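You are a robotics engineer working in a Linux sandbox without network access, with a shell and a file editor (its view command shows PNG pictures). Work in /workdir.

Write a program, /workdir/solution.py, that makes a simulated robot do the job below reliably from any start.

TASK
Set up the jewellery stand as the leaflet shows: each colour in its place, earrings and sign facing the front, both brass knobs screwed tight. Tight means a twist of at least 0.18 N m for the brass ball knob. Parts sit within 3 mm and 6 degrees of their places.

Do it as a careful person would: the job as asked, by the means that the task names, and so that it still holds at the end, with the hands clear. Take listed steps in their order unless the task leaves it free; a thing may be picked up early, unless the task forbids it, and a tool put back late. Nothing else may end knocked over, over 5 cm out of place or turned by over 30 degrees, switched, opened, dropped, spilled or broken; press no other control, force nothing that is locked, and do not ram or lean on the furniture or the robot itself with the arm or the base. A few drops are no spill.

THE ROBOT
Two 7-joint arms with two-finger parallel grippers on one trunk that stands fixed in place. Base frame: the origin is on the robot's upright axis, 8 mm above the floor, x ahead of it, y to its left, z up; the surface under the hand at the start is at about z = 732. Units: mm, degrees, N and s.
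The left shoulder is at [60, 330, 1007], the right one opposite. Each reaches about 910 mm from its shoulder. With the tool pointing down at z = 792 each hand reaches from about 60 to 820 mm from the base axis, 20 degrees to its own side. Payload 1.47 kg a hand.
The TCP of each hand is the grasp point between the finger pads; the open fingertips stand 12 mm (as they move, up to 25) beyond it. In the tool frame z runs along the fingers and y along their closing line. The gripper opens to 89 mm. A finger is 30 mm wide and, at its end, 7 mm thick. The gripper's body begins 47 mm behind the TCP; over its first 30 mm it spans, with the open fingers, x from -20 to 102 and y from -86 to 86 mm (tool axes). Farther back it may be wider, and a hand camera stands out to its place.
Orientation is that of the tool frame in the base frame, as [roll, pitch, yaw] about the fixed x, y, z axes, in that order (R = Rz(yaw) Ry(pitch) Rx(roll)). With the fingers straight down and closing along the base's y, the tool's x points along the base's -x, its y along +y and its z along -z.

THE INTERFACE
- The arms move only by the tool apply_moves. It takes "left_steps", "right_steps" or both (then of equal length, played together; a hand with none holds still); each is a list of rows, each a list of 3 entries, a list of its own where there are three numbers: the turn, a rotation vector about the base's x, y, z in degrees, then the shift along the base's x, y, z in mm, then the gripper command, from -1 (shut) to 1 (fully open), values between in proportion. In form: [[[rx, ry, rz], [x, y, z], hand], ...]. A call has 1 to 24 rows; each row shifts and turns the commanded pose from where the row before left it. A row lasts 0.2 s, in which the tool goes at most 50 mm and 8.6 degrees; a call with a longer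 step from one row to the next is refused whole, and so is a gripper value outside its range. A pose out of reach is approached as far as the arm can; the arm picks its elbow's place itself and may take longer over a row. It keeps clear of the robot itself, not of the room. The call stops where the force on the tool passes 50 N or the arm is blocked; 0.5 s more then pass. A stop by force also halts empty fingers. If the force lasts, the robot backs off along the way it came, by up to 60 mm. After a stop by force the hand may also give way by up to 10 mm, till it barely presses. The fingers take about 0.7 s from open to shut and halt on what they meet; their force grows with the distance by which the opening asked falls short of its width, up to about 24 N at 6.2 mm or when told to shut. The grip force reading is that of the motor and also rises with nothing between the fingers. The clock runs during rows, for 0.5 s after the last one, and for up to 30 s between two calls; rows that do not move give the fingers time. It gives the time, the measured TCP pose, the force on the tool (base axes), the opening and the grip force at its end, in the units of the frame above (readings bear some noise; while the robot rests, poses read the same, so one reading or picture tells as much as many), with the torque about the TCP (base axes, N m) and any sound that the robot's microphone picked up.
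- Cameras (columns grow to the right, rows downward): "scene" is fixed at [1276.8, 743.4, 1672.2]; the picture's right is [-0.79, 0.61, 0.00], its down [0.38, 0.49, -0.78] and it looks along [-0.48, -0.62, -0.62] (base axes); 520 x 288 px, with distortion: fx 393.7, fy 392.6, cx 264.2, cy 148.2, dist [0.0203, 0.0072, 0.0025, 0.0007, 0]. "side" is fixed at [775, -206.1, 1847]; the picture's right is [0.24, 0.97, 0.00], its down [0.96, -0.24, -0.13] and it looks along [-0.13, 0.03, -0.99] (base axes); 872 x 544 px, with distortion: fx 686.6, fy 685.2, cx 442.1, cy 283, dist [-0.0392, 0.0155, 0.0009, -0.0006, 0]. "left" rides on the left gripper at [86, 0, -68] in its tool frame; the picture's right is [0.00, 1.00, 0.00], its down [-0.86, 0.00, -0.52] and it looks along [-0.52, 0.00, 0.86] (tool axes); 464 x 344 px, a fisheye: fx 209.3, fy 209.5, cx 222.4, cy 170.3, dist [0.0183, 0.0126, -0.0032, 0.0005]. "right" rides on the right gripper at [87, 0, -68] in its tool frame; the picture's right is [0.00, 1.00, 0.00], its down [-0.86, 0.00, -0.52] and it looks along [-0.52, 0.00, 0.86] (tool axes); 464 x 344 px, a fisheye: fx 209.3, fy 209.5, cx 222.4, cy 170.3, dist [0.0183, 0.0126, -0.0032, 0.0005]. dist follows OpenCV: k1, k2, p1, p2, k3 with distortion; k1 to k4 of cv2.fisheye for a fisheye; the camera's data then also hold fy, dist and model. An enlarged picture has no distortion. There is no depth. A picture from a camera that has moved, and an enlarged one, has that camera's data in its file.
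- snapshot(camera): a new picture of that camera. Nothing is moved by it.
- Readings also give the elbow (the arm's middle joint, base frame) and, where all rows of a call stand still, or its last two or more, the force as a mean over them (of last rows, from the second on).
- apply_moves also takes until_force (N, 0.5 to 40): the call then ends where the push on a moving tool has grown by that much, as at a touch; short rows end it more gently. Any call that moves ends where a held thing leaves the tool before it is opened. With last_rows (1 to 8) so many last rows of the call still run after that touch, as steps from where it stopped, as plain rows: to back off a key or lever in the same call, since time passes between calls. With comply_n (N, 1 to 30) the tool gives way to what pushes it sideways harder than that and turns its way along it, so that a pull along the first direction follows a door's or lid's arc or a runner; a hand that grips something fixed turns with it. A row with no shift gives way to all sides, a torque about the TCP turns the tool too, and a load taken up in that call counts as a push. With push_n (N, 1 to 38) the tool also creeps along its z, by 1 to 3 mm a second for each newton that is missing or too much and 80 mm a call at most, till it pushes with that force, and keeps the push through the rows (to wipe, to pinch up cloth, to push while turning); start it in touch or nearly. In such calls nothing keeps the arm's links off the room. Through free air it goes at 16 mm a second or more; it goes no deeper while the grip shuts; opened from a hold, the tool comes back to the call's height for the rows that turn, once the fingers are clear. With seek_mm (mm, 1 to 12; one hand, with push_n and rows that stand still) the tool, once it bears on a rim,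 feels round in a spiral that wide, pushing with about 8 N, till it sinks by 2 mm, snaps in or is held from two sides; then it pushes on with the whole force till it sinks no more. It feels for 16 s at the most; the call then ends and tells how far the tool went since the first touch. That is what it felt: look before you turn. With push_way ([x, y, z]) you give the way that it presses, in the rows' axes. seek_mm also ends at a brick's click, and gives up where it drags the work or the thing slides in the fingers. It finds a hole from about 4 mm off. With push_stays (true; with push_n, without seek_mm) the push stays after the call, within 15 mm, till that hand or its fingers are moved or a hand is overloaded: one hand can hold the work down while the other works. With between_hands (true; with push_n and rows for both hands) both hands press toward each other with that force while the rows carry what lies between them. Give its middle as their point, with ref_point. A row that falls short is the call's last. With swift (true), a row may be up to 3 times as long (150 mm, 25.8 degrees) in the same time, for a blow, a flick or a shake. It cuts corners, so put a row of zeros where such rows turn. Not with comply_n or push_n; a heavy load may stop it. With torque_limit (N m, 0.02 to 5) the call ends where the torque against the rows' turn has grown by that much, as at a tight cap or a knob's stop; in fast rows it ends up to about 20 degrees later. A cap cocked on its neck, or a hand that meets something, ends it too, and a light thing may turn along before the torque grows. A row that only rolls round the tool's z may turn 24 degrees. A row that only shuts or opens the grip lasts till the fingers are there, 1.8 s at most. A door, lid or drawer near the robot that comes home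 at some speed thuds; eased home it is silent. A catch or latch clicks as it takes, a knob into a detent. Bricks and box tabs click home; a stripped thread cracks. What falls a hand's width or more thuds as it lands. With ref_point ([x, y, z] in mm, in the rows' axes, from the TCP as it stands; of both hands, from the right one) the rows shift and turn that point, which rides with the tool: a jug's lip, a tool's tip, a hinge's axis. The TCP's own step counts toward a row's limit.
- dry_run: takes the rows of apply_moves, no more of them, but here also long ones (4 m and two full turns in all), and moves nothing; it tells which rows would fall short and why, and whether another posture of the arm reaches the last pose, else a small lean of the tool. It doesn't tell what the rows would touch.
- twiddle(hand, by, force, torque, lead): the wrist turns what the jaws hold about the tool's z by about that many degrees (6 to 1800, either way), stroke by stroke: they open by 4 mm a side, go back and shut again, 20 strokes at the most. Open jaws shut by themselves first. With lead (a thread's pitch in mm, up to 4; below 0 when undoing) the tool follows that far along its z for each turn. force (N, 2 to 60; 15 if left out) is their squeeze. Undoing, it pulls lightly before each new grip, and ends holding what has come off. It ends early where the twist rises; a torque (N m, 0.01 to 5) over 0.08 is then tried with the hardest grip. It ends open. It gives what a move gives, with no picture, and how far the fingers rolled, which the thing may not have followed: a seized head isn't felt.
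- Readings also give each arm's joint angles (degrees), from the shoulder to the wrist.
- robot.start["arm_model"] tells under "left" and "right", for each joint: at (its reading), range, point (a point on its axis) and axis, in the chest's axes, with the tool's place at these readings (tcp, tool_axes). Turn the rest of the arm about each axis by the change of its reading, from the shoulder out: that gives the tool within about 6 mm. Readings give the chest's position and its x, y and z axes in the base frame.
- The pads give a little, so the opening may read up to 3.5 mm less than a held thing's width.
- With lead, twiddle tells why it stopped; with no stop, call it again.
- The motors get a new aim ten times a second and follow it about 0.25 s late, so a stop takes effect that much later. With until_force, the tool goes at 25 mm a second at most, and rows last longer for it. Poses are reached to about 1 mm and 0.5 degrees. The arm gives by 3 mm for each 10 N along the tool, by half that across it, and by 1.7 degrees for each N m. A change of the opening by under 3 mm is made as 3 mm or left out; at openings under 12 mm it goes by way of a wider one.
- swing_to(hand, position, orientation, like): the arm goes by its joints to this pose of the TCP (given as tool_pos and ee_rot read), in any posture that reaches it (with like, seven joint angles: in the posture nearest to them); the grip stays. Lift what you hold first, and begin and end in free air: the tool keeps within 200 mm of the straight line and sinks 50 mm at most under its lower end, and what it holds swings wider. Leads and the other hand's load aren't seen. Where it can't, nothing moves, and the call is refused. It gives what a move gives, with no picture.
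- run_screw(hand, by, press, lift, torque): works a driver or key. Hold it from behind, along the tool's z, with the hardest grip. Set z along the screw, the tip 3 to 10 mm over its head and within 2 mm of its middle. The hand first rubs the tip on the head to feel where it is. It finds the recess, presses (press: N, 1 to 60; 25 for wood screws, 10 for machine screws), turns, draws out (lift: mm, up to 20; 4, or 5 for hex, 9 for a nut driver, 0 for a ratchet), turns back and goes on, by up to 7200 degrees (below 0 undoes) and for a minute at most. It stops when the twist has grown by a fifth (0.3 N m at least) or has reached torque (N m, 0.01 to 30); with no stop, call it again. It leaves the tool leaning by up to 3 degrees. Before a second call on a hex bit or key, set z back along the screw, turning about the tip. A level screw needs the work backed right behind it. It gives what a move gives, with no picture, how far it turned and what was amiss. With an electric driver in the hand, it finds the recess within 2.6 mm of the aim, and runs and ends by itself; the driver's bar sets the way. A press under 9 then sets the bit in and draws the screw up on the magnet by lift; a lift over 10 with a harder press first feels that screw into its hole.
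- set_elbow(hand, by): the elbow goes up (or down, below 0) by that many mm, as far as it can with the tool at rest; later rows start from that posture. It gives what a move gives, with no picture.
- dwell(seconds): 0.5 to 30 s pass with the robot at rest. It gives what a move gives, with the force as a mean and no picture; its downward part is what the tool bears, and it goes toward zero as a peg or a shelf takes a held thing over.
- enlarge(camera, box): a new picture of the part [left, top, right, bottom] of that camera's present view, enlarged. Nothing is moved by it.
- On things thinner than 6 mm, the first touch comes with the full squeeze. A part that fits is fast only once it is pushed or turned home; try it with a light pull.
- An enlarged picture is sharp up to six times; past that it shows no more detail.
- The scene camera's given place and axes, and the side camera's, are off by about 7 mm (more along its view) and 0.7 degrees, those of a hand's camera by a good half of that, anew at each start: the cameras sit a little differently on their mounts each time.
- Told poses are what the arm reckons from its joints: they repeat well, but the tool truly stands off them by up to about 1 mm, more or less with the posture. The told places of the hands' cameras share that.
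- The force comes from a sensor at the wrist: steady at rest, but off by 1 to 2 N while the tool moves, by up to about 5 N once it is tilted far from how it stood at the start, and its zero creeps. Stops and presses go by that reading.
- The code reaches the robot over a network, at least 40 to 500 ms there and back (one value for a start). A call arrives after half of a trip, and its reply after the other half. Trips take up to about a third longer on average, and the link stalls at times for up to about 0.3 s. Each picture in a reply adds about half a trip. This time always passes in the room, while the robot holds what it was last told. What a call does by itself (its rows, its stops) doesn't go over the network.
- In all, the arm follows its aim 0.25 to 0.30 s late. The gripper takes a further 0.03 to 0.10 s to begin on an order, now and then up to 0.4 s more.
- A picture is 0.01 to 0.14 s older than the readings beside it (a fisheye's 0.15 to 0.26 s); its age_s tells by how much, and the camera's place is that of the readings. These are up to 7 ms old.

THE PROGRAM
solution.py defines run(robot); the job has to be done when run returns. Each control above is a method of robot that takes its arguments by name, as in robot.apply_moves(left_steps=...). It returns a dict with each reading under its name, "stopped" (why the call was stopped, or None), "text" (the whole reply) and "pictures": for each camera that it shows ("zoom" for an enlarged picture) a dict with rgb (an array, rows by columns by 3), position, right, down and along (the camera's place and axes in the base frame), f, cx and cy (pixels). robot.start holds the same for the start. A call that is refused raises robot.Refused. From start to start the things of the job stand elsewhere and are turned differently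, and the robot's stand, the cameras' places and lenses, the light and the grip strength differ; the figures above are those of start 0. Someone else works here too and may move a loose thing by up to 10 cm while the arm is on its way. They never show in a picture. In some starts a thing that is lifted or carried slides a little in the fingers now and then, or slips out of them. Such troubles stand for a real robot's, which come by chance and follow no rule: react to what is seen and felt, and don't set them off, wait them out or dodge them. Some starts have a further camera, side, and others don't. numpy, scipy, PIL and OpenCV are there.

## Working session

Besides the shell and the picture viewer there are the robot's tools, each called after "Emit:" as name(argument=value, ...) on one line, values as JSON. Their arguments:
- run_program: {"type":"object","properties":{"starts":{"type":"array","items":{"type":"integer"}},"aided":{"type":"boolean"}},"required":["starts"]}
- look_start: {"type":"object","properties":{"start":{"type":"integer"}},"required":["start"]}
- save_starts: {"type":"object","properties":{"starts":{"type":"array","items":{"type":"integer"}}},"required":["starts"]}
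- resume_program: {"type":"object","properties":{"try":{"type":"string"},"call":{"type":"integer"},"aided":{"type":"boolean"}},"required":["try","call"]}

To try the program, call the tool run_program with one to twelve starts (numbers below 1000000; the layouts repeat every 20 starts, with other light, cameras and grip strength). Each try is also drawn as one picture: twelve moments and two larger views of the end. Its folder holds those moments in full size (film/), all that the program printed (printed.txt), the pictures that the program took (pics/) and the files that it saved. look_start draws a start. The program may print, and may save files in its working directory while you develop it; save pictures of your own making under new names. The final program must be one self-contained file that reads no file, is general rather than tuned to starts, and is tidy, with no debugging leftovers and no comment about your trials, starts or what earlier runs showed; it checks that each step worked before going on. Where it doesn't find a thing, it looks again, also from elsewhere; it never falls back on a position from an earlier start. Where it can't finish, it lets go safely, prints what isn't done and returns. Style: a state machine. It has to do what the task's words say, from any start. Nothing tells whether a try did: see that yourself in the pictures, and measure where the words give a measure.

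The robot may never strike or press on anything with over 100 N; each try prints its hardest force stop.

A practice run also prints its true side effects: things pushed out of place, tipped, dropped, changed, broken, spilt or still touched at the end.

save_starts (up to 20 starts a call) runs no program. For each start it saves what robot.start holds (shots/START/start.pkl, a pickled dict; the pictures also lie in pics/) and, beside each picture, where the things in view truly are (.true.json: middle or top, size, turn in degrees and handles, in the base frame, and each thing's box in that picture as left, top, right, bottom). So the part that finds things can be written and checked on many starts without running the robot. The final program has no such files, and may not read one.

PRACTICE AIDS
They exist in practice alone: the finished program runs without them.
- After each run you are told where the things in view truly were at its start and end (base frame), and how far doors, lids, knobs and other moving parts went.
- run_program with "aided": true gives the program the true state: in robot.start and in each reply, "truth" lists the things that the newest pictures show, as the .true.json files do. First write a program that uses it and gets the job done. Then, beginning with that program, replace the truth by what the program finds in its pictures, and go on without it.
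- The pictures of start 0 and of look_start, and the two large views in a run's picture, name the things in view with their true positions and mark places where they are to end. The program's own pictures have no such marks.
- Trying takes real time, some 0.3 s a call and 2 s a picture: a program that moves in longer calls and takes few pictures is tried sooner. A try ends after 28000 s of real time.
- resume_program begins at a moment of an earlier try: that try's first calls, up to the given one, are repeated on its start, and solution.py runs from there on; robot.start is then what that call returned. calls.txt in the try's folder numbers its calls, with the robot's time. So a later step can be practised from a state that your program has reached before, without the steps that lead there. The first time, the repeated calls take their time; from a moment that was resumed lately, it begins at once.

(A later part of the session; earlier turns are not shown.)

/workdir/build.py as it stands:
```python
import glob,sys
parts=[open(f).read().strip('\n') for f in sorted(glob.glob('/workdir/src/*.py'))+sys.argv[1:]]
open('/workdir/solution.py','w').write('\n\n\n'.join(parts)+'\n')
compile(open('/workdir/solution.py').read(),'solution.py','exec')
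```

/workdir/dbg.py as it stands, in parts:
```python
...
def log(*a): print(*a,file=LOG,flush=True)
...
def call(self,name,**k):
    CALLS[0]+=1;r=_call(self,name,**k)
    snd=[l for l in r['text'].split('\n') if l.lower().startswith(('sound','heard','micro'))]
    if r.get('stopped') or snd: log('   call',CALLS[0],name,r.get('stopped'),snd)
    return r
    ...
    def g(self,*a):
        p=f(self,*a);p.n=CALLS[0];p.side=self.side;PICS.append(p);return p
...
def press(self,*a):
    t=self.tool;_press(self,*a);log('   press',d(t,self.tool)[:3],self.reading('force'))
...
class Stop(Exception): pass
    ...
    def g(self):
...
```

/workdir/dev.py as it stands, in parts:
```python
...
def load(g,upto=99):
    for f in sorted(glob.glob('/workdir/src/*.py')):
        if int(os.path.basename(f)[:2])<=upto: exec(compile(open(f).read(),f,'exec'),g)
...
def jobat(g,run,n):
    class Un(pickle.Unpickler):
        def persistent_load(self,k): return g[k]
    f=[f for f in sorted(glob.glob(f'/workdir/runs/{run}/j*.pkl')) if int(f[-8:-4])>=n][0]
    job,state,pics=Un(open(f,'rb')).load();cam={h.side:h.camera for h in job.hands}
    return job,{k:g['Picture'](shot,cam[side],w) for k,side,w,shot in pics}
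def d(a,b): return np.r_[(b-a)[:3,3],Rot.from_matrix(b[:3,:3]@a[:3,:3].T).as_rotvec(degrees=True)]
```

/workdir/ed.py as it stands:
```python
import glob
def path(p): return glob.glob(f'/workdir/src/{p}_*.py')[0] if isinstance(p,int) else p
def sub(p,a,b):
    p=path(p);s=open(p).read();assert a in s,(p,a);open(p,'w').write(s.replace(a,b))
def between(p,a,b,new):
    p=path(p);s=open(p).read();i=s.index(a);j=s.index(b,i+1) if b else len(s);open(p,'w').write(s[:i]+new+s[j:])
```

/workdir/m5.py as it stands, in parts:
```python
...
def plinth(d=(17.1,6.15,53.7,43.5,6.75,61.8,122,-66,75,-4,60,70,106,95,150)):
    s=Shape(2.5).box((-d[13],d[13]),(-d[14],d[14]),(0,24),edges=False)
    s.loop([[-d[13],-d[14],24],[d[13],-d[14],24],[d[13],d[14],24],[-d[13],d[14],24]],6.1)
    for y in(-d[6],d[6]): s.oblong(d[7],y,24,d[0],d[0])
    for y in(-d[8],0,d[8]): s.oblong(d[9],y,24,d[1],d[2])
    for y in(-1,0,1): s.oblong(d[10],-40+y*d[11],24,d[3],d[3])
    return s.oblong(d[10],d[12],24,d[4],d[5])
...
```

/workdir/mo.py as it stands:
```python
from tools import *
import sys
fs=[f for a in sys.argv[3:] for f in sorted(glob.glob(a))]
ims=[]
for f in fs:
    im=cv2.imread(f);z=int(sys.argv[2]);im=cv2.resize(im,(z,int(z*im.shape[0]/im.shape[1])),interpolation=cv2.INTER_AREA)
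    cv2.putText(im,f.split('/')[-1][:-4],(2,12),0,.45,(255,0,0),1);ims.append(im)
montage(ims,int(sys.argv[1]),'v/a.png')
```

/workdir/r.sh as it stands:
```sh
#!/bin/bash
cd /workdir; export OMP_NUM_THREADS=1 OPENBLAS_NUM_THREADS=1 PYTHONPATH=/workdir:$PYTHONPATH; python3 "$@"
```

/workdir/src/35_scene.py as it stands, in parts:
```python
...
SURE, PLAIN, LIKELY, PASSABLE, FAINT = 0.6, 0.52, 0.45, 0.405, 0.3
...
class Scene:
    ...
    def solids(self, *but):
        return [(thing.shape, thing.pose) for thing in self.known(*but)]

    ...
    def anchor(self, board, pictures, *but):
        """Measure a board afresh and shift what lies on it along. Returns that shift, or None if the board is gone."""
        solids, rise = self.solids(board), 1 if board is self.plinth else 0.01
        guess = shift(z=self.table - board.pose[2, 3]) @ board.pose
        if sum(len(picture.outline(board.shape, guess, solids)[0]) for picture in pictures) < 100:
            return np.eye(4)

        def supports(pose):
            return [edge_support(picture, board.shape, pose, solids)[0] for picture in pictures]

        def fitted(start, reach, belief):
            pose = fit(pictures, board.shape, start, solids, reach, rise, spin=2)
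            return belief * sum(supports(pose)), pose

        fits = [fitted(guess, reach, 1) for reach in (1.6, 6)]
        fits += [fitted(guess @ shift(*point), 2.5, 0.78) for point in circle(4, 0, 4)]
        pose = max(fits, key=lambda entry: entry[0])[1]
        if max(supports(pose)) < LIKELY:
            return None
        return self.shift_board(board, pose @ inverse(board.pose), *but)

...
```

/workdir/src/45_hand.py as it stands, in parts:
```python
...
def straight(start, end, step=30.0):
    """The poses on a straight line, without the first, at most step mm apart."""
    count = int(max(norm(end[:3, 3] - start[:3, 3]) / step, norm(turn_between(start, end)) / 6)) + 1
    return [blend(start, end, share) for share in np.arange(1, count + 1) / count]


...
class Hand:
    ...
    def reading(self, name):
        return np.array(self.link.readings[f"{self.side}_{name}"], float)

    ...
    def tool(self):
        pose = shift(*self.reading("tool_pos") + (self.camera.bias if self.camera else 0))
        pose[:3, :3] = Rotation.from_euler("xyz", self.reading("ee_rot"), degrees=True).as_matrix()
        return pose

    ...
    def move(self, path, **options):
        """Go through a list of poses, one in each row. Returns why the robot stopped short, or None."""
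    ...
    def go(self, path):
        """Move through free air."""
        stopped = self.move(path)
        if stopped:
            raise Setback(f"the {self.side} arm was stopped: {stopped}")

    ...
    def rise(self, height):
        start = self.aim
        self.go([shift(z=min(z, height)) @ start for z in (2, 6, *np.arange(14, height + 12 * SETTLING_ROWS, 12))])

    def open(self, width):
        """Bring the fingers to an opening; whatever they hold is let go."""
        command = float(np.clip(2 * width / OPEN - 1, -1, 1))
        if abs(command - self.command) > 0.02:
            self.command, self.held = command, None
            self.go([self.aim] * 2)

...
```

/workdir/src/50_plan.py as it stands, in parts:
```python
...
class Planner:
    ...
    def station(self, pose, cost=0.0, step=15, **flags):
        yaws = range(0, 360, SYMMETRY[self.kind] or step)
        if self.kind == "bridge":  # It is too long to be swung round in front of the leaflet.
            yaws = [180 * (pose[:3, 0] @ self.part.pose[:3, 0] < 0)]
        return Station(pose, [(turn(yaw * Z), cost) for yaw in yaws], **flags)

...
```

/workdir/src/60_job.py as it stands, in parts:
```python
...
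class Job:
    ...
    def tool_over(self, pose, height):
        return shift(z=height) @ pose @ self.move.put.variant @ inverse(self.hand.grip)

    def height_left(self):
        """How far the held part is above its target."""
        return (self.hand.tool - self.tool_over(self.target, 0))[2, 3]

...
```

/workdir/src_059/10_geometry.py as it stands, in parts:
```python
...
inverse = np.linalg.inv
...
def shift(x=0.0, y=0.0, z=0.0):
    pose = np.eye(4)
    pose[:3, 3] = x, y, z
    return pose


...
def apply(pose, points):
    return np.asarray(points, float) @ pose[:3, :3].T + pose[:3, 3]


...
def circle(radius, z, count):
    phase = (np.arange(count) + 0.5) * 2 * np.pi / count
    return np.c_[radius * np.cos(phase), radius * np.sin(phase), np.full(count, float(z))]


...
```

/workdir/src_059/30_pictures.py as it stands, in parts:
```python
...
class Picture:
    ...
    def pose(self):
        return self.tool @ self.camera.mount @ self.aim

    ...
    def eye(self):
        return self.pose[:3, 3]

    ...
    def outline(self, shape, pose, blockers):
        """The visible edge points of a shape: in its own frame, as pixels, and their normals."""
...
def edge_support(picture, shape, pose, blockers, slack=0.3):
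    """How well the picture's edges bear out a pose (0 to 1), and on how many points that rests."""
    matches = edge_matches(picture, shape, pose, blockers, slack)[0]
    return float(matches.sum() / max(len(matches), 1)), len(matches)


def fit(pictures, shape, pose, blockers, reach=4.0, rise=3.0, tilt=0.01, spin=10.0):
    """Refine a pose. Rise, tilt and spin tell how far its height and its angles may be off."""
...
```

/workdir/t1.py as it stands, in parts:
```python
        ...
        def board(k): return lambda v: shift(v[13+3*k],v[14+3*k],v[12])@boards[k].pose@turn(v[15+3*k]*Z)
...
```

View /workdir/runs/061_start331/film.png

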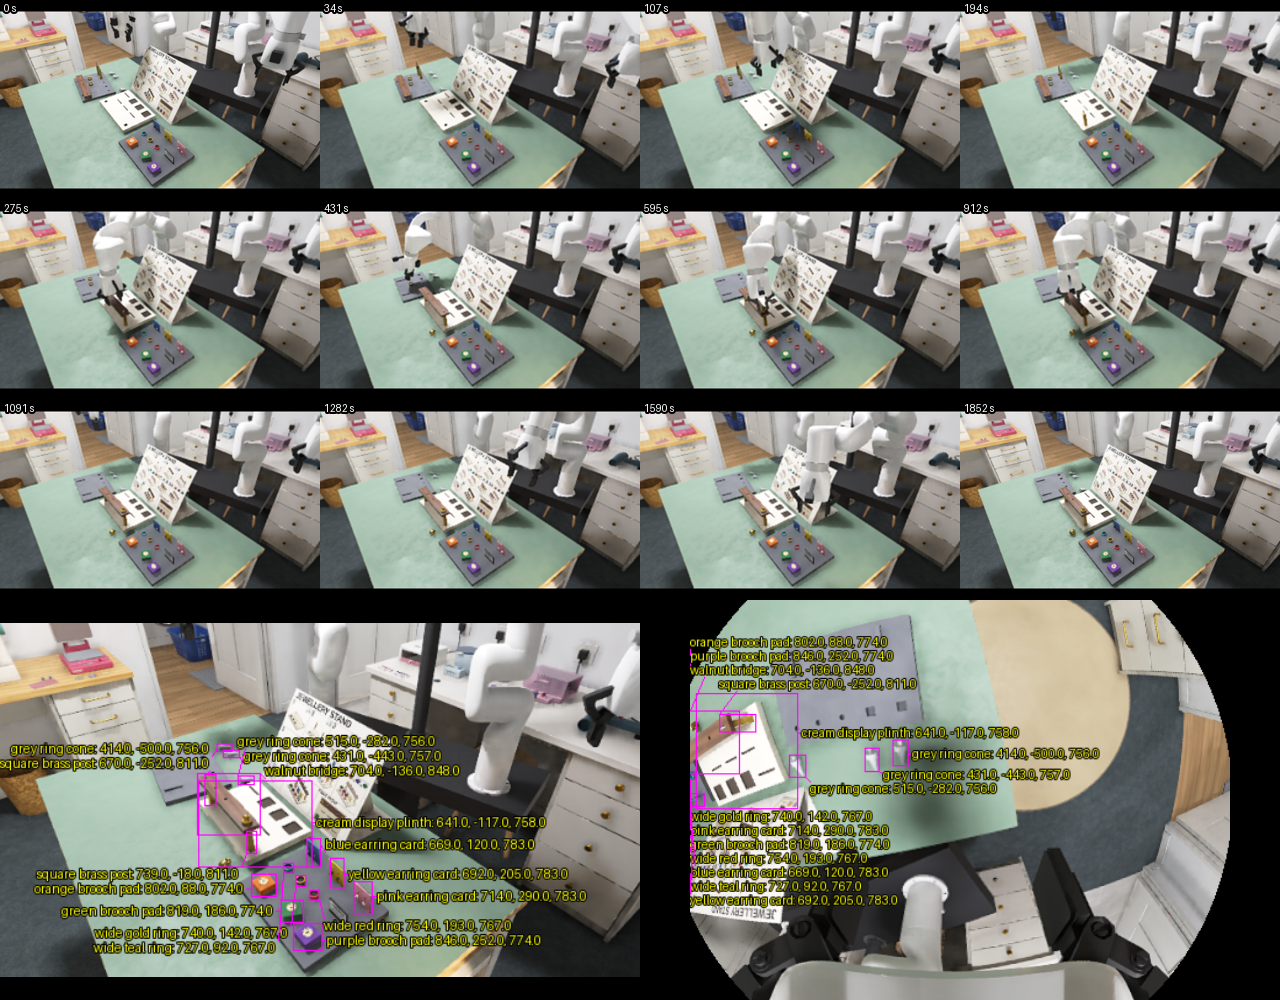

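```bash
cd /workdir && sed -n '/^127 grasp/,/^157 verify/p' runs/061_start331/log.txt | cut -c1-170; sed -n '/^136 locate/,/^152 verify/p' runs/061_start311/log.txt | cut -c1-170;  for s in 346 337 99 92; do echo $s; grep  "seat_" runs/061_start$s/log.txt | cut -c1-120; done; python3 mo.py 3 520 $(ls runs/061_start331/o0129* runs/061_start331/o0147* runs/061_start311/o013[7-9]*  runs/061_start311/o014[0-9]* runs/061_start311/o015[0-2]*)
```

```text
127 grasp_knob0 25.6 27.6 [-0.3 -0.1 -0.3] 0s
   regrip False [ 0.2  0.2  0.5 -0.1  0.  -0.2] sup 0.79
   press [ 0.6  0.4 -2.2] [-0.5 -0.4  5.5]
   press [-0.2 -0.1 -0.1] [-0.5 -0.4  5.6]
136 seat_knob0 CARRY [-0.2  0.3 32.8 -0.1 -0.1  0.2] [-0.5 -0.3 -0.7] 0s
   regrip False [-0.1  0.   0.1  0.1 -0.1  0. ] sup 0.80
   press [ 0.6  0.2 -1.7] [-0.6  0.   5.9]
   press [0.5 0.  0. ] [-0.7 -0.3  5.7]
145 seat_knob0 CARRY [-0.   0.1 32.5  0.  -0.1 -0.2] [ 0.  -0.3 -0.7] 0s
   regrip False [ 0.   0.4  0.1  0.2 -0.1 -0.2] sup 0.77
   press [ 0.5  0.  -2.1] [-0.6 -0.7  6.1]
   press [0.6 0.1 0. ] [-0.5 -0.4  5.3]
   press [ 1.1  0.4 -3.8] [-1.1 -0.3  5.4]
154 seat_knob0 RELEASE [ 3.1  1.4  9.4  0.2 -0.1 -0.2] [-1.1 -0.3  5.4] 0s
   call 155 apply_moves None ['heard: thud']
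   fit find_in gold knob 0.02 [-3.8  0.7  4.9  1.2 -0.8  0. ]
157 verify_knob0 False [-1.1  0.4 -0. ] [   0.    0. -135.] lean -2.5 [('pink', 1), ('blue', 1), ('yell', 1)] 0s
136 locate_knob0 gold knob [ 625.7 -546.6  769.6] tilt 0 [57.  -5.1 -0. ] 8s
136 plan_knob0 right cost 5.1 GRASP goal lean 17/17 tilt 0 41 41 2s
143 grasp_knob0 24.8 27.7 [-0.6  0.1  0.3] 0s
   regrip False [-0.3 -0.1  0.   0.1  0.1 -0. ] sup 0.80
   press [ 0.4  0.9 -6.6] [ 0.  -0.9  5.1]
149 seat_knob0 RELEASE [ 0.6  0.3  4.7  0.2 -0.5  0.3] [ 0.  -0.9  5.1] 0s
   call 150 apply_moves None ['heard: thud']
   fit find_in gold knob 0.03 [ 1.3  0.8 -0.2  0.1  0.8 -0. ]
152 verify_knob0 False [ 2.9  0.1 -0. ] [ 0.  0. 15.] lean 6.0 [('pink', 1), ('blue', 1), ('yell', 1)] 0s
346
96 seat_post1 RELEASE [ 0.5  0.2  1.4  0.1 -0.2  0.2] [-1.7 -0.7  6. ] 0s
116 seat_post0 RELEASE [-0.3  0.2  0.8 -0.  -0.1  0.1] [-1.9 -0.6  6.2] 0s
225 seat_bridge0 RELEASE [ 1.5  0.4 -0.2  0.1  0.4  0.1] [-0.8 -0.4  4.4] 0s
270 seat_knob1 RELEASE [ 0.3  0.7  5.4 -0.  -0.4 -0.1] [-0.7 -0.2  6.3] 0s
353 seat_knob0 RELEASE [ 0.4 -0.9  7.4 -0.5 -0.4  0.2] [-0.3  0.   5.8] 0s
337
68 seat_post1 RELEASE [ 0.5  0.   1.1 -0.   0.3 -0.3] [-0.7 -0.3  5.3] 0s
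88 seat_post0 RELEASE [ 0.9  0.4 -0.6 -0.1 -0.4 -0.1] [-0.1 -0.5  4.5] 0s
180 seat_bridge0 RELEASE [ 0.7  0.3  0.6 -0.1 -0.3 -0.1] [-0.3 -0.2  5.5] 0s
201 seat_knob1 RELEASE [ 0.1  0.2  6.5  0.3 -0.4 -0.1] [-0.6 -0.2  5.8] 0s
309 seat_knob0 RELEASE [ 0.1  0.3  5.8 -0.5  0.4 -0.3] [0.  0.9 4.2] 0s
99
65 seat_post1 RELEASE [-0.   0.2 -0.1 -0.1  0.2 -0.1] [-2.2 -1.5  6.1] 0s
85 seat_post0 RELEASE [ 0.3  0.2  0.5 -0.3  0.5 -0.1] [-0.3 -0.3  4.5] 0s
169 seat_bridge0 RELEASE [ 0.6  0.2 -0.1 -0.   0.1 -0.1] [-0.5  0.   3.9] 0s
192 seat_knob1 RELEASE [ 0.6  0.3  5.4 -0.  -0.4  0.1] [-0.5  0.4  4.8] 0s
290 seat_knob0 RELEASE [ 1.2  0.9  6.  -0.2 -0.  -0. ] [-1.1  0.5  5.9] 0s
92
97 seat_post1 RELEASE [-0.3 -0.5 -0.5  0.   0.3 -0.3] [-1.1 -0.6  5.9] 0s
119 seat_post1 RELEASE [ 0.2 -0.2 -0.5  0.1 -0.2  0.1] [-1.  -0.1  5.2] 0s
144 seat_post0 RELEASE [-0.3  0.  -0.7 -0.1  0.3 -0. ] [-2.  -1.2  5.8] 0s
205 seat_bridge0 RELEASE [ 0.1  0.3 -0.6  0.6 -0.1 -0. ] [-1.2  0.1  4.9] 0s
239 seat_knob1 RELEASE [ 1.4 -0.5  7.4 -0.2 -1.   0.2] [-0.3 -0.4  5. ] 0s
389 seat_knob0 RELEASE [ 0.6  0.3  7.  -0.  -0.4 -0.1] [ 0.2 -0.7  5. ] 0s
```

View /workdir/v/a.png

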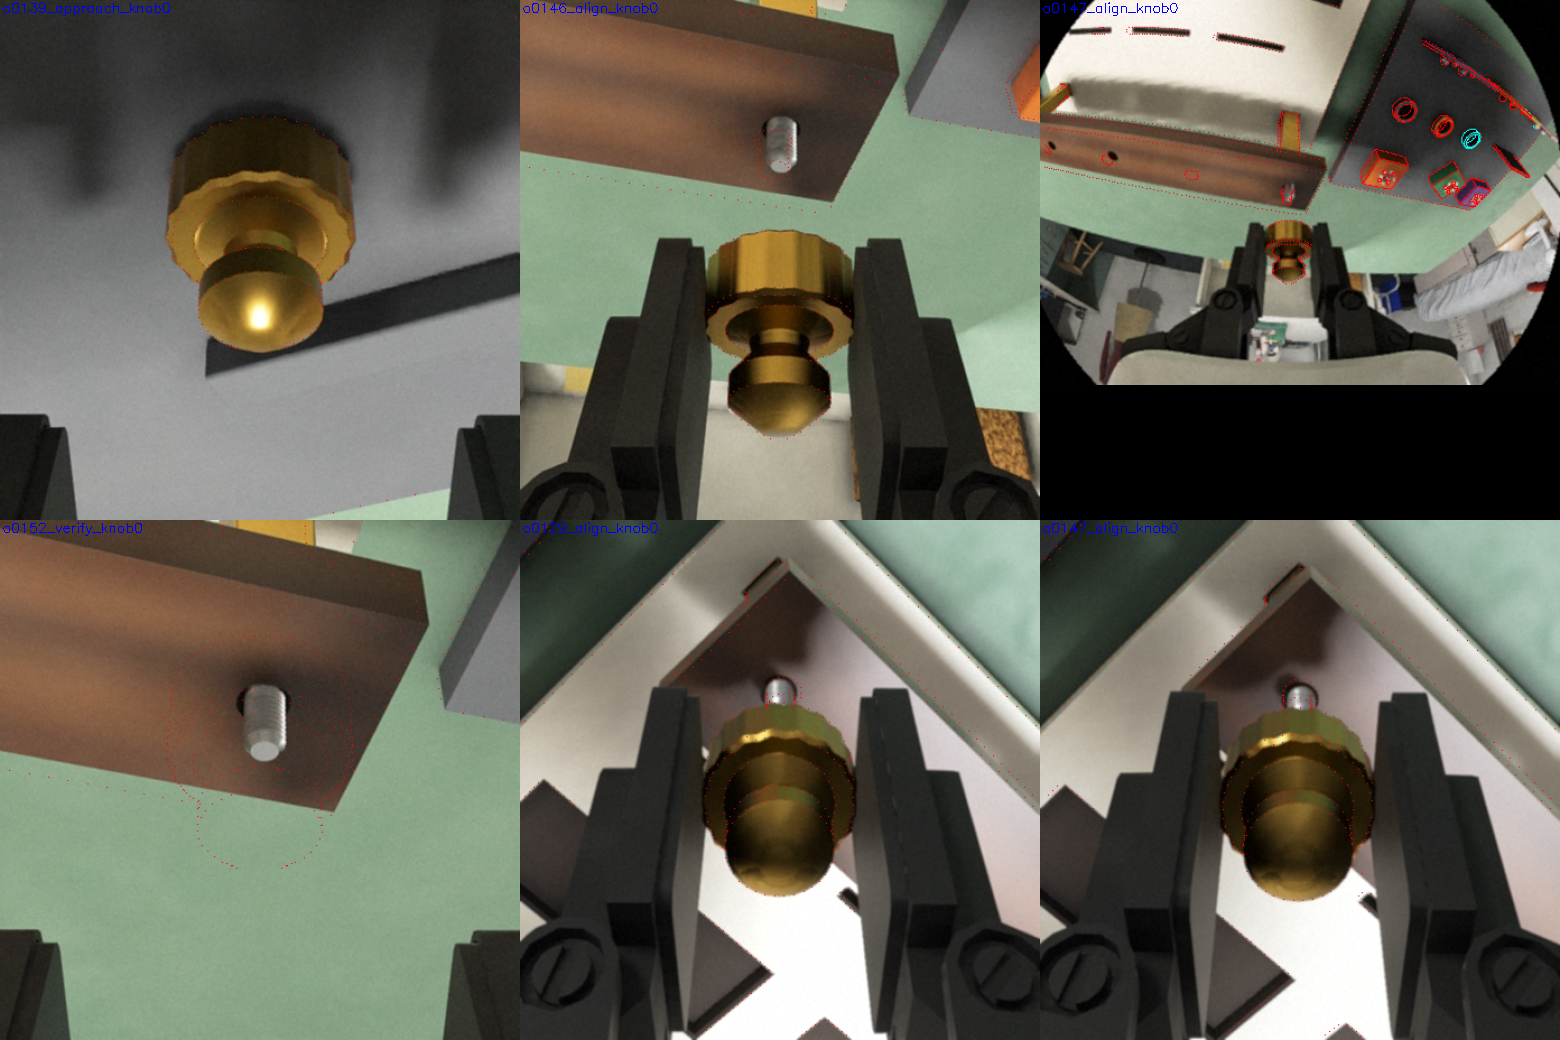

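```bash
cd /workdir && cat > m79.py <<'EOF'
from dev import *
load(globals())
np.set_printoptions(precision=1)
for run in sys.argv[1:]:
    js=sorted(int(f[-8:-4]) for f in glob.glob(f'runs/{run}/j*.pkl'));pr=[]
    for l in open(f'runs/{run}/log.txt'):
        if l.startswith('   press'): pr.append(np.array(l.split('[')[1].split(']')[0].split(),float))
        elif 'grasp_knob' in l and 'SETB' not in l: g0=jobat(globals(),run,int(l.split()[0]))[0].hand.grip;pr=[]
        elif 'seat_knob' in l:
            n=int(l.split()[0]);m=max(j for j in js if j<n);job,pics=jobat(globals(),run,m);h=job.hand;sc=job.scene
            place=job.move.put.station.pose;loc=lambda p:apply(inverse(place),p[:3,3])[:2]
            dz=sc.plinth.pose[2,3]-sc.table;gz=(h.tool@h.grip-h.tool@g0)[2,3];hl=11.5+pr[0][2]
            print(run[:3],run[-3:],n,l.split()[1][-1],l.split()[2][:5],len(pr),h.side[0],'camz %5.2f'%h.tool[2,0],'tg',loc(job.target),'plinth dz %4.1f grip dz %4.1f left %4.1f abs %4.1f abs0 %4.1f'%(dz,gz,hl,hl+dz,hl+dz-gz));pr=[]
        elif not l.startswith(' '): pr=[]
EOF
for r in $(ls -d runs/05[078]_* runs/06[01]_* | xargs -n1 basename); do echo $r; done | xargs -P4 -n1 ./r.sh m79.py 2>&1 | sort -s -k1,2
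```

```text
050 t92 220 1 RELEA 3 l camz  0.12 tg [0.2 0.4] plinth dz -0.2 grip dz -0.8 left  7.7 abs  7.5 abs0  8.4
050 t92 342 0 CARRY 2 r camz  0.01 tg [-1.2 -0.1] plinth dz  0.3 grip dz -1.1 left  8.0 abs  8.3 abs0  9.4
050 t92 351 0 CARRY 2 r camz -0.00 tg [-1.  -0.3] plinth dz  0.0 grip dz -1.5 left  6.8 abs  6.8 abs0  8.4
050 t92 360 0 CARRY 2 r camz -0.00 tg [-0.8 -0.1] plinth dz -0.0 grip dz -1.7 left  6.7 abs  6.7 abs0  8.4
050 t92 365 0 RELEA 1 r camz  0.00 tg [-1.4  0.3] plinth dz  0.1 grip dz -1.7 left  5.9 abs  6.0 abs0  7.8
050 t93 237 1 RELEA 1 r camz  0.45 tg [0. 0.] plinth dz  0.3 grip dz  0.3 left  4.8 abs  5.1 abs0  4.8
050 t93 305 0 RELEA 1 r camz  0.12 tg [-0.3  0. ] plinth dz -0.4 grip dz  0.3 left  6.0 abs  5.6 abs0  5.3
050 t95 206 1 CARRY 2 r camz  0.29 tg [ 1.4 -0.2] plinth dz  1.4 grip dz  0.3 left  9.3 abs 10.7 abs0 10.4
050 t95 211 1 RELEA 1 r camz  0.30 tg [-0.3 -0.8] plinth dz  1.3 grip dz  0.4 left  4.5 abs  5.8 abs0  5.4
050 t95 320 0 RELEA 1 r camz -0.00 tg [-0.9  0. ] plinth dz  0.4 grip dz  0.3 left  6.0 abs  6.4 abs0  6.1
050 t97 237 1 RELEA 1 r camz  0.29 tg [ 0.2 -0.4] plinth dz  0.1 grip dz -0.1 left  5.2 abs  5.3 abs0  5.5
050 t97 348 0 RELEA 1 r camz  0.00 tg [-1.  -0.2] plinth dz -0.4 grip dz -0.1 left  6.7 abs  6.3 abs0  6.3
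050 t98 125 1 RELEA 1 r camz -0.00 tg [ 0.  -0.8] plinth dz  1.0 grip dz  0.5 left  4.8 abs  5.8 abs0  5.3
050 t98 196 0 RELEA 2 r camz  0.01 tg [-1.2  0.1] plinth dz -0.4 grip dz  0.2 left  6.9 abs  6.5 abs0  6.3
050 t99 200 1 CARRY 2 r camz  0.12 tg [1.2 0.1] plinth dz  0.6 grip dz  0.1 left  9.4 abs 10.0 abs0  9.9
050 t99 209 1 CARRY 2 r camz  0.12 tg [ 1.  -0.2] plinth dz  0.7 grip dz  0.2 left  9.9 abs 10.6 abs0 10.4
050 t99 214 1 RELEA 1 r camz  0.14 tg [-0.2 -0.7] plinth dz  0.5 grip dz -0.2 left  4.5 abs  5.0 abs0  5.2
050 t99 327 0 RELEA 1 r camz -0.00 tg [-1.2 -0.1] plinth dz -0.2 grip dz  0.3 left  5.9 abs  5.7 abs0  5.4
057 306 284 1 RELEA 2 r camz  0.30 tg [1.1 0.1] plinth dz  0.4 grip dz  0.0 left  6.9 abs  7.3 abs0  7.3
057 306 355 0 RELEA 3 l camz  0.29 tg [ 0.7 -0.5] plinth dz  0.3 grip dz -0.6 left  6.7 abs  7.0 abs0  7.6
057 308 248 1 RELEA 1 r camz  0.60 tg [0. 0.] plinth dz -0.4 grip dz  0.2 left  6.0 abs  5.6 abs0  5.4
057 308 314 0 RELEA 1 r camz  0.12 tg [-0.8 -0.7] plinth dz -0.1 grip dz  0.2 left  6.0 abs  5.9 abs0  5.6
057 311 136 0 CARRY 2 r camz  0.30 tg [-1.6 -0.5] plinth dz  0.4 grip dz  0.2 left  9.9 abs 10.3 abs0 10.1
057 311 141 0 RELEA 1 r camz  0.29 tg [-0.4  0.6] plinth dz  0.2 grip dz  0.1 left  5.4 abs  5.6 abs0  5.6
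057 311 330 1 RELEA 1 r camz  0.00 tg [0.8 0.4] plinth dz -0.2 grip dz -0.2 left  5.7 abs  5.5 abs0  5.8
057 312 350 1 RELEA 1 r camz  0.60 tg [ 0. -0.] plinth dz -0.3 grip dz  0.1 left  6.0 abs  5.7 abs0  5.6
057 312 441 0 RELEA 1 r camz  0.00 tg [-1.1 -0.7] plinth dz -0.6 grip dz -0.3 left  6.3 abs  5.7 abs0  6.0
057 313 224 1 RELEA 1 r camz  0.45 tg [0. 0.] plinth dz  0.7 grip dz -1.3 left  5.1 abs  5.8 abs0  7.1
057 313 329 0 RELEA 1 r camz  0.12 tg [-0.7 -0.7] plinth dz -0.4 grip dz -0.2 left  6.2 abs  5.8 abs0  6.1
057 314 283 1 RELEA 1 l camz  0.45 tg [0. 0.] plinth dz -0.1 grip dz  0.0 left  5.8 abs  5.7 abs0  5.7
057 314 360 0 RELEA 1 r camz  0.12 tg [-0.5 -0.1] plinth dz -0.1 grip dz  0.1 left  6.1 abs  6.0 abs0  5.9
058 326 251 1 RELEA 1 r camz  0.29 tg [-1.   0.4] plinth dz  0.4 grip dz -0.1 left  5.9 abs  6.3 abs0  6.4
058 326 370 0 CARRY 2 l camz  0.29 tg [-1.  -1.1] plinth dz  0.6 grip dz -0.1 left  8.3 abs  8.9 abs0  9.0
058 326 375 0 RELEA 1 l camz  0.29 tg [-0. -0.] plinth dz  0.6 grip dz -0.1 left  5.1 abs  5.7 abs0  5.8
058 327 159 1 RELEA 1 r camz  0.12 tg [ 0.2 -0.1] plinth dz -0.0 grip dz -0.1 left  5.0 abs  5.0 abs0  5.1
058 327 272 0 RELEA 1 r camz  0.01 tg [-0.9 -0.7] plinth dz -0.6 grip dz -0.4 left  6.1 abs  5.5 abs0  5.9
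058 329 124 1 RELEA 1 r camz -0.00 tg [-0.1 -1.7] plinth dz  0.5 grip dz  0.2 left  5.5 abs  6.0 abs0  5.8
058 329 212 0 RELEA 1 r camz  0.00 tg [-1.2  0. ] plinth dz  0.0 grip dz  0.3 left  5.3 abs  5.3 abs0  5.1
058 330 129 1 RELEA 1 r camz  0.01 tg [-0.1 -0.9] plinth dz  0.1 grip dz -0.1 left  5.7 abs  5.8 abs0  5.9
058 330 236 0 RELEA 1 r camz  0.00 tg [-0.8 -0.3] plinth dz -0.3 grip dz -0.6 left  5.8 abs  5.5 abs0  6.0
058 331 138 0 CARRY 2 r camz  0.30 tg [-2.3 -1. ] plinth dz -0.0 grip dz  0.1 left 10.4 abs 10.4 abs0 10.2
058 331 147 0 CARRY 2 r camz  0.29 tg [-2.4 -1.3] plinth dz  0.1 grip dz  0.0 left  9.4 abs  9.5 abs0  9.4
058 331 156 0 CARRY 2 r camz  0.29 tg [-2.6 -1.1] plinth dz -0.0 grip dz -0.1 left  9.3 abs  9.3 abs0  9.3
058 331 161 0 RELEA 1 r camz  0.30 tg [-0.2  1.1] plinth dz  0.0 grip dz -0.2 left  5.6 abs  5.6 abs0  5.8
058 331 431 1 RELEA 1 r camz -0.00 tg [0.7 0.5] plinth dz -0.1 grip dz -0.4 left  5.9 abs  5.8 abs0  6.2
058 332 238 1 CARRY 2 l camz  0.12 tg [ 0.5 -0.3] plinth dz  0.3 grip dz  0.4 left  9.9 abs 10.2 abs0  9.8
058 332 243 1 RELEA 1 l camz  0.13 tg [-0.1  0. ] plinth dz  0.2 grip dz  0.3 left  5.2 abs  5.4 abs0  5.2
058 332 330 0 RELEA 1 r camz -0.00 tg [-0.8 -0.8] plinth dz -0.4 grip dz  0.1 left  6.2 abs  5.8 abs0  5.6
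060 337 243 1 RELEA 3 r camz  0.12 tg [-0.  -0.5] plinth dz  0.9 grip dz -1.5 left  6.4 abs  7.3 abs0  8.7
060 337 312 0 CARRY 2 r camz  0.00 tg [ 0.4 -0.4] plinth dz -0.2 grip dz  0.7 left  6.2 abs  6.0 abs0  5.3
060 337 321 0 CARRY 2 r camz -0.00 tg [-1.1  0.3] plinth dz -0.3 grip dz  0.6 left  6.9 abs  6.6 abs0  6.0
060 337 330 0 CARRY 2 r camz  0.00 tg [-1.3  0.7] plinth dz -0.2 grip dz  1.0 left  6.8 abs  6.6 abs0  5.6
060 337 339 0 SETBA 2 r camz -0.01 tg [-0.8 -0.2] plinth dz -0.3 grip dz  0.9 left  6.6 abs  6.3 abs0  5.3
060 337 362 0 RELEA 1 r camz -0.29 tg [ 0.3 -0.2] plinth dz  0.2 grip dz  0.7 left  6.5 abs  6.7 abs0  6.1
060 346 724 1 CARRY 2 r camz  0.29 tg [1.1 1.4] plinth dz  0.5 grip dz  0.2 left  8.9 abs  9.4 abs0  9.2
060 346 729 1 RELEA 1 r camz  0.29 tg [0.8 0.3] plinth dz  0.7 grip dz  0.5 left  5.5 abs  6.2 abs0  5.7
060 346 810 0 CARRY 2 l camz  0.29 tg [-0.5 -1.5] plinth dz -0.3 grip dz -0.3 left  9.7 abs  9.4 abs0  9.7
060 346 819 0 CARRY 2 l camz  0.29 tg [ 1.2 -0.1] plinth dz -0.4 grip dz -0.3 left  9.6 abs  9.2 abs0  9.5
060 346 828 0 CARRY 2 l camz  0.29 tg [ 1.3 -0.7] plinth dz -0.5 grip dz -0.3 left  9.6 abs  9.1 abs0  9.4
060 346 837 0 SETBA 2 l camz  0.29 tg [0.6 0.7] plinth dz -0.5 grip dz -0.6 left 10.0 abs  9.5 abs0 10.1
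060 346 866 0 CARRY 2 l camz  0.46 tg [-0. -0.] plinth dz -0.5 grip dz -0.1 left  9.9 abs  9.4 abs0  9.5
060 346 875 0 CARRY 2 l camz  0.46 tg [-0.  0.] plinth dz -0.7 grip dz -0.2 left 10.5 abs  9.8 abs0 10.0
060 346 884 0 CARRY 2 l camz  0.45 tg [0. 0.] plinth dz -0.3 grip dz -0.3 left  9.5 abs  9.2 abs0  9.5
060 346 893 0 SETBA 2 l camz  0.45 tg [0. 0.] plinth dz -0.5 grip dz -0.4 left 10.6 abs 10.1 abs0 10.5
060 346 920 0 RELEA 2 l camz -0.46 tg [1.7 0.4] plinth dz  0.4 grip dz  0.5 left  9.7 abs 10.1 abs0  9.5
061 311 149 0 RELEA 1 r camz -0.29 tg [2.9 0.1] plinth dz  4.9 grip dz  0.1 left  4.9 abs  9.8 abs0  9.8
061 311 181 0 RELEA 1 r camz  0.30 tg [0.7 0.9] plinth dz  0.5 grip dz -0.0 left  5.9 abs  6.4 abs0  6.4
061 331 136 0 CARRY 2 r camz  0.29 tg [-0.9 -0.9] plinth dz -0.4 grip dz -0.4 left  9.3 abs  8.9 abs0  9.3
061 331 145 0 CARRY 2 r camz  0.29 tg [-1.3  0. ] plinth dz -0.4 grip dz -0.5 left  9.8 abs  9.4 abs0  9.9
061 331 154 0 RELEA 3 r camz  0.29 tg [-1.1  0.4] plinth dz -0.5 grip dz -0.6 left  9.4 abs  8.9 abs0  9.5
061 331 193 0 CARRY 2 r camz  0.30 tg [0.3 0.3] plinth dz  0.8 grip dz -0.2 left  8.6 abs  9.4 abs0  9.6
061 331 198 0 RELEA 1 r camz  0.29 tg [0.5 0.1] plinth dz  0.1 grip dz -0.4 left  5.2 abs  5.3 abs0  5.7
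061 337 201 1 RELEA 1 r camz  0.12 tg [ 0.6 -1. ] plinth dz  0.9 grip dz -0.8 left  6.8 abs  7.7 abs0  8.5
061 337 309 0 RELEA 1 r camz  0.73 tg [0.3 0.4] plinth dz  0.5 grip dz  0.4 left  5.7 abs  6.2 abs0  5.8
061 346 270 1 RELEA 1 r camz  0.29 tg [ 0.3 -0.1] plinth dz  0.6 grip dz  0.1 left  4.8 abs  5.4 abs0  5.3
061 346 353 0 RELEA 3 l camz  0.29 tg [1.2 0.7] plinth dz  0.2 grip dz -0.4 left 11.2 abs 11.4 abs0 11.8
061 t92 239 1 RELEA 3 l camz  0.12 tg [0.  0.1] plinth dz  0.3 grip dz -0.8 left  7.3 abs  7.6 abs0  8.4
061 t92 389 0 RELEA 1 r camz -0.00 tg [-1.1  0.1] plinth dz  0.2 grip dz -0.9 left  6.6 abs  6.8 abs0  7.7
061 t99 192 1 RELEA 1 r camz  0.12 tg [ 0.1 -0.9] plinth dz  0.6 grip dz  0.1 left  5.5 abs  6.1 abs0  6.0
061 t99 290 0 RELEA 1 r camz -0.29 tg [-1.  -0.1] plinth dz -0.4 grip dz -0.2 left  5.4 abs  5.0 abs0  5.2
```

```bash
cd /workdir && grep -n "^RESTS" -A12 src/*.py | cut -c1-170; sed -n '/^def cone_shape/,/^def /p' src/20_kit.py; grep -n "def centred" -A6 src/*.py; cat > m80.py <<'EOF'
from dev import *
load(globals())
run='061_start311';js=sorted(int(f[-8:-4]) for f in glob.glob(f'runs/{run}/j*.pkl'));n=147
old,_=jobat(globals(),run,max(j for j in js if j<n));job,pics=jobat(globals(),run,n);P=list(pics.values());sc=old.scene;b=sc.plinth;sol=sc.solids(b);g=shift(z=sc.table-b.pose[2,3])@b.pose
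for o,r in [(0*Z,1.6),(0*Z,6)]+[(o,2.5) for o in circle(4,0,4)]:
    p=fit(P,b.shape,g@shift(*o),sol,r,1,spin=2);print(o,r,d(g,p),[round(edge_support(q,b.shape,p,sol)[0],2) for q in P],[len(q.outline(b.shape,p,sol)[0]) for q in P])
EOF
./r.sh m80.py
```

```text
src/20_kit.py:180:RESTS = {
src/20_kit.py-181-    "post": ((0, 90), (90, 360)),
src/20_kit.py-182-    "bridge": ((0, 180), (90, 180)),
src/20_kit.py-183-    "knob": ((0, 0), (90, 360), (112, 360)),
src/20_kit.py-184-    "cone": ((0, 0), (106, 360)),
src/20_kit.py-185-    "ring": ((0, 0), (90, 180)),
src/20_kit.py-186-    "card": ((-90, 360), (90, 360), (101, 360)),
src/20_kit.py-187-    "pad": ((0, 90), (90, 360), (180, 90)),
src/20_kit.py-188-    "sign": ((-90, 360), (90, 360)),
src/20_kit.py-189-}
src/20_kit.py-190-STANDING, SLOTTED = ("knob", "ring", "pad"), ("card", "sign")
src/20_kit.py-191-SLOT_PLAY = 6.0  # The angle by which a card or the sign can lean in its slot.
src/20_kit.py-192-
src/35_scene.py:27:def centred(shape, orientation, point):
src/35_scene.py-28-    """The pose with that orientation that has the shape's middle at the point."""
src/35_scene.py-29-    return shift(*(point - apply(orientation, shape.middle))) @ orientation
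src/35_scene.py-30-
src/35_scene.py-31-
src/35_scene.py-32-def facing(picture, pose):
src/35_scene.py-33-    """The angle at which a picture looks onto the front of a plate; below zero, it shows the back."""
[0. 0. 0.] 1.6 [ 0.33 -0.37 -0.6   0.    0.    0.14] [0.09, 0.73] [1, 234]
[0. 0. 0.] 6 [ 0.33 -0.37 -0.6   0.    0.    0.14] [0.09, 0.73] [1, 234]
[2.83 2.83 0.  ] 2.5 [-4.55  1.34 -1.27 -0.    0.    0.09] [0.0, 0.49] [0, 221]
[-2.83  2.83  0.  ] 2.5 [-1.04 -1.64  4.93 -0.   -0.    0.25] [0.55, 0.61] [2, 224]
[-2.83 -2.83  0.  ] 2.5 [ 0.34 -0.37 -0.61  0.    0.    0.14] [0.09, 0.73] [1, 233]
[ 2.83 -2.83  0.  ] 2.5 [-4.54  1.36 -1.29 -0.    0.    0.09] [0.0, 0.5] [0, 221]
```

```bash
cd /workdir && cat > /tmp/e.py <<'EOF'
from ed import *
between(35,'''        if sum(len(picture.outline(board.shape, guess''','''        if max(supports(pose)) < LIKELY''','''        counts = [len(picture.outline(board.shape, guess, solids)[0]) for picture in pictures]
        pictures = [picture for picture, count in zip(pictures, counts) if count >= 20]
        if sum(counts) < 100 or not pictures:
            return np.eye(4)

        def supports(pose):
            return [edge_support(picture, board.shape, pose, solids)[0] for picture in pictures]

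        pose = max((fit(pictures, board.shape, guess, solids, reach, rise, spin=2) for reach in (1.6, 6)),
                   key=lambda pose: sum(supports(pose)))
''')
EOF
PYTHONPATH=. python3 /tmp/e.py; cp x.py x_stop.py; cat > x.py <<'EOF'
RESUME=('061_start92',233)
STOP=lambda job,name: True
def AFTER(job):
    h=job.hand;f=lambda s:print(s,h.reading('force'),100*h.reading('wrist_torque'),'left %.1f'%job.height_left(),d(job.tool_over(job.target,0),h.tool)[:2])
    for off in (4.5,-4.5,0):
        above=job.tool_over(job.target,11.5)@shift(y=off)
        h.go(straight(h.aim,above,7)+[above]);f('above')
        h.go([h.aim]*3);f('still')
        h.press(11.5,6);f('pressed')
        h.rise(9);f('risen')
        h.go([h.aim]*3);f('still')
        h.call('dwell',seconds=1);f('dwell')
    h.press(9,6);f('pressed')
    h.rise(5);f('risen5')
    h.call('dwell',seconds=1);f('dwell')
EOF
ls runs/061_start92/j02[23]*; python3 build.py dbg.py x.py
```

```text
runs/061_start92/j0226.pkl
runs/061_start92/j0230.pkl
runs/061_start92/j0231.pkl
runs/061_start92/j0233.pkl
runs/061_start92/j0239.pkl
```

Emit:
resume_program(try="061_start92", call=233, aided=true)

```text
start 92: the program ran to its end; ended at 633 s after 21 calls; force stops 0; side effects: jw knob1 is still touched; picture: runs/062_start92/film.png
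truly, at the start (base frame, mm): cream display plinth middle [731.0, 106.0, 759.0], turned 90.0 degrees; square brass post middle [695.0, -336.0, 806.0], turned 95.0 degrees; square brass post middle [690.0, -276.0, 806.0], turned 95.0 degrees; walnut bridge middle [814.0, -211.0, 777.0], turned 95.0 degrees; grey ring cone middle [705.0, -435.0, 757.0], turned 128.0 degrees; wide gold ring middle [705.0, 396.0, 768.0], turned -173.0 degrees; pink earring card middle [624.0, 532.0, 784.0], turned 93.0 degrees; green brooch pad middle [788.0, 470.0, 775.0], turned -127.0 degrees; grey ring cone middle [602.0, -267.0, 774.0], turned 56.0 degrees; wide red ring middle [692.0, 451.0, 768.0], turned 93.0 degrees; blue earring card middle [634.0, 356.0, 784.0], turned 93.0 degrees; purple brooch pad middle [761.0, 537.0, 775.0], turned 93.0 degrees; grey ring cone middle [622.0, -89.0, 774.0], turned -136.0 degrees; wide teal ring middle [719.0, 301.0, 752.0], turned 154.0 degrees; yellow earring card middle [629.0, 444.0, 784.0], turned 93.0 degrees; orange brooch pad middle [771.0, 367.0, 775.0], turned 93.0 degrees
truly, at the end (base frame, mm): cream display plinth middle [731.0, 106.0, 759.0], turned 90.0 degrees; square brass post middle [664.0, 227.0, 812.0], turned 90.0 degrees; square brass post middle [666.0, -17.0, 812.0], turned 90.0 degrees; walnut bridge middle [665.0, 105.0, 849.0], turned 90.0 degrees; grey ring cone middle [705.0, -435.0, 757.0], turned 128.0 degrees; wide gold ring middle [705.0, 396.0, 768.0], turned -173.0 degrees; pink earring card middle [624.0, 532.0, 784.0], turned 93.0 degrees; green brooch pad middle [788.0, 470.0, 775.0], turned -127.0 degrees; grey ring cone middle [602.0, -267.0, 774.0], turned 56.0 degrees; wide red ring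 middle [692.0, 451.0, 768.0], turned 93.0 degrees; blue earring card middle [634.0, 356.0, 784.0], turned 93.0 degrees; purple brooch pad middle [761.0, 537.0, 775.0], turned 93.0 degrees; grey ring cone middle [622.0, -89.0, 774.0], turned -136.0 degrees; wide teal ring middle [528.0, 504.0, 752.0], turned -103.0 degrees; yellow earring card middle [629.0, 444.0, 784.0], turned 93.0 degrees; orange brooch pad middle [771.0, 367.0, 775.0], turned 93.0 degrees
above [ 0.1 -0.6  0.2] [ 9.  4. -1.] left 11.7 [-1.2 -4.3]
still [ 0.2 -0.5  0. ] [ 8.  4. -1.] left 11.7 [-1.2 -4.1]
pressed [-0.1 -0.3  4.8] [10.  0.  1.] left 11.5 [ 0.2 -4.6]
risen [ 0.3 -0.5 -0.8] [9. 5. 0.] left 15.9 [-0.9 -4.7]
still [ 0.3 -0.5 -0.9] [ 9.  5. -1.] left 15.9 [-1.  -4.7]
dwell [ 0.4 -0.6 -0.9] [9. 6. 0.] left 15.9 [-1.  -4.7]
above [ 0.4 -0.6 -0.8] [10.  7.  1.] left 12.0 [1.5 4.4]
still [ 0.5 -0.6 -0.9] [10.  8.  1.] left 12.2 [1.5 4.3]
pressed [-0.2 -0.6  5.5] [5. 2. 1.] left 11.5 [2.5 4.5]
risen [ 0.3 -0.6 -1. ] [10.  5.  0.] left 14.7 [1.2 4.9]
still [ 0.2 -0.5 -0.9] [9. 4. 0.] left 14.7 [1.3 4.8]
dwell [ 0.2 -0.6 -0.9] [11.  5.  0.] left 14.7 [1.3 4.8]
above [ 0.1 -0.5 -0.8] [9. 1. 0.] left 11.4 [0.3 0.1]
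still [ 0.2 -0.5 -0.9] [10.  3.  0.] left 11.5 [0.3 0.1]
pressed [ 0.  -0.3  5.5] [ 6. -1.  0.] left 7.6 [ 0.8 -0.4]
risen [ 0.1 -0.6 -2.3] [13.  5.  0.] left 11.5 [-0.2 -0.1]
still [ 0.  -0.6 -2.2] [13.  7.  0.] left 11.7 [-0.1 -0.1]
dwell [ 0.  -0.6 -2.1] [12.  5.  0.] left 11.7 [-0.1 -0.1]
pressed [-0.5 -0.3  5. ] [10.  3.  1.] left 7.4 [ 1.6 -0.7]
risen5 [ 0.6 -0.6  0.1] [ 9. -3.  1.] left 7.4 [ 0.3 -0.1]
dwell [ 0.5 -0.7 -0.2] [10. -2.  1.] left 7.4 [ 0.3 -0.1]
tilts co106 ca1 ca1 ca1
real 63 s, cpu 1 s, 98 MB
```

```bash
cd /workdir && cat > x.py <<'EOF'
RESUME=('061_start331',148)
STOP=lambda job,name: name=='release'
_mv=Hand.move
def move(self,*a,**k):
    r=_mv(self,*a,**k);print(sys._getframe(1).f_code.co_name,sys._getframe(2).f_code.co_name,self.reading('force'),self.tool[:3,3],100*self.reading('wrist_torque'));return r
Hand.move=move
def AFTER(job):
    h=job.hand;h.rise(9);h.go([h.aim]*3);h.press(9,6);h.rise(11);h.go([h.aim]*3)
EOF
python3 build.py dbg.py x.py
```

```text
(no output)
```

Emit:
resume_program(try="061_start331", call=148)

```text
start 331: the program ran to its end; ended at 382 s after 16 calls; force stops 0; side effects: jw knob0 is still touched; picture: runs/063_start331/film.png
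truly, at the start (base frame, mm): cream display plinth middle [641.0, -117.0, 758.0], turned -106.0 degrees; square brass post middle [488.0, -549.0, 805.0], turned 67.0 degrees; square brass post middle [512.0, -494.0, 805.0], turned 67.0 degrees; walnut bridge middle [652.0, -495.0, 776.0], turned 67.0 degrees; grey ring cone middle [431.0, -443.0, 756.0], turned 55.0 degrees; wide gold ring middle [740.0, 142.0, 767.0], turned 75.0 degrees; pink earring card middle [714.0, 290.0, 783.0], turned 75.0 degrees; green brooch pad middle [819.0, 186.0, 774.0], turned 48.0 degrees; grey ring cone middle [414.0, -500.0, 756.0], turned 9.0 degrees; wide red ring middle [754.0, 193.0, 767.0], turned 75.0 degrees; blue earring card middle [669.0, 120.0, 783.0], turned 75.0 degrees; purple brooch pad middle [846.0, 252.0, 774.0], turned 75.0 degrees; grey ring cone middle [515.0, -282.0, 756.0], turned -133.0 degrees; wide teal ring middle [727.0, 92.0, 767.0], turned 75.0 degrees; yellow earring card middle [692.0, 205.0, 783.0], turned 75.0 degrees; orange brooch pad middle [802.0, 88.0, 774.0], turned 75.0 degrees
truly, at the end (base frame, mm): cream display plinth middle [641.0, -117.0, 758.0], turned -106.0 degrees; square brass post middle [739.0, -19.0, 815.0], turned 162.0 degrees; square brass post middle [670.0, -252.0, 811.0], turned 74.0 degrees; walnut bridge middle [705.0, -135.0, 851.0], turned 74.0 degrees; grey ring cone middle [431.0, -443.0, 757.0], turned 54.0 degrees; wide gold ring middle [740.0, 142.0, 767.0], turned 75.0 degrees; pink earring card middle [714.0, 290.0, 783.0], turned 75.0 degrees; green brooch pad middle [819.0, 186.0, 774.0], turned 48.0 degrees; grey ring cone middle [414.0, -500.0, 756.0], turned 9.0 degrees; wide red ring middle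 [754.0, 193.0, 767.0], turned 75.0 degrees; blue earring card middle [669.0, 120.0, 783.0], turned 75.0 degrees; purple brooch pad middle [846.0, 252.0, 774.0], turned 75.0 degrees; grey ring cone middle [515.0, -282.0, 756.0], turned -133.0 degrees; wide teal ring middle [727.0, 92.0, 767.0], turned 75.0 degrees; yellow earring card middle [692.0, 205.0, 783.0], turned 75.0 degrees; orange brooch pad middle [802.0, 88.0, 774.0], turned 75.0 degrees
go on_seat [-0.2 -0.1 -0.9] [741.7 -17.6 896.4] [ 3. -4. -1.]
slide press [-0.4 -0.2  5.2] [741.9 -17.1 894.5] [ 2. -3. -1.]
slide on_seat [-0.5 -0.5  2.7] [741.9 -17.  894.5] [ 5. -5.  0.]
slide press [-0.5 -0.5  5.2] [742.4 -16.9 894.5] [ 4. -5. -1.]
go rise [-0.4 -0.1 -0.8] [741.1 -17.4 898.7] [ 3. -7. -2.]
go rise [-0.3 -0.4 -0.7] [741.3 -16.9 917. ] [ 7. -5.  0.]
go try_travel [-0.4  0.  -1.1] [739.3 -16.9 919.4] [ 1. -9. -2.]
go on_seat [-0.3 -0.3 -1. ] [737.2 -20.3 896.6] [ 6. -7.  0.]
slide press [-0.7 -0.5  5.7] [737.8 -19.8 890.4] [ 3. -2. -1.]
go rise [-0.5  0.1 -2. ] [736.7 -20.  892.8] [ 2. -4. -1.]
go AFTER [-0.6  0.  -1.9] [736.8 -19.9 893. ] [ 2. -5. -2.]
slide press [-1.2 -0.4  5.2] [738.3 -19.4 890.3] [ 3. -3.  0.]
go rise [-0.5 -0.4 -2.5] [737.  -19.8 894.5] [ 7. -4.  0.]
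go AFTER [-0.3 -0.3 -2.1] [736.9 -19.8 894.5] [ 4. -1. -1.]
real 54 s, cpu 2 s, 121 MB
```

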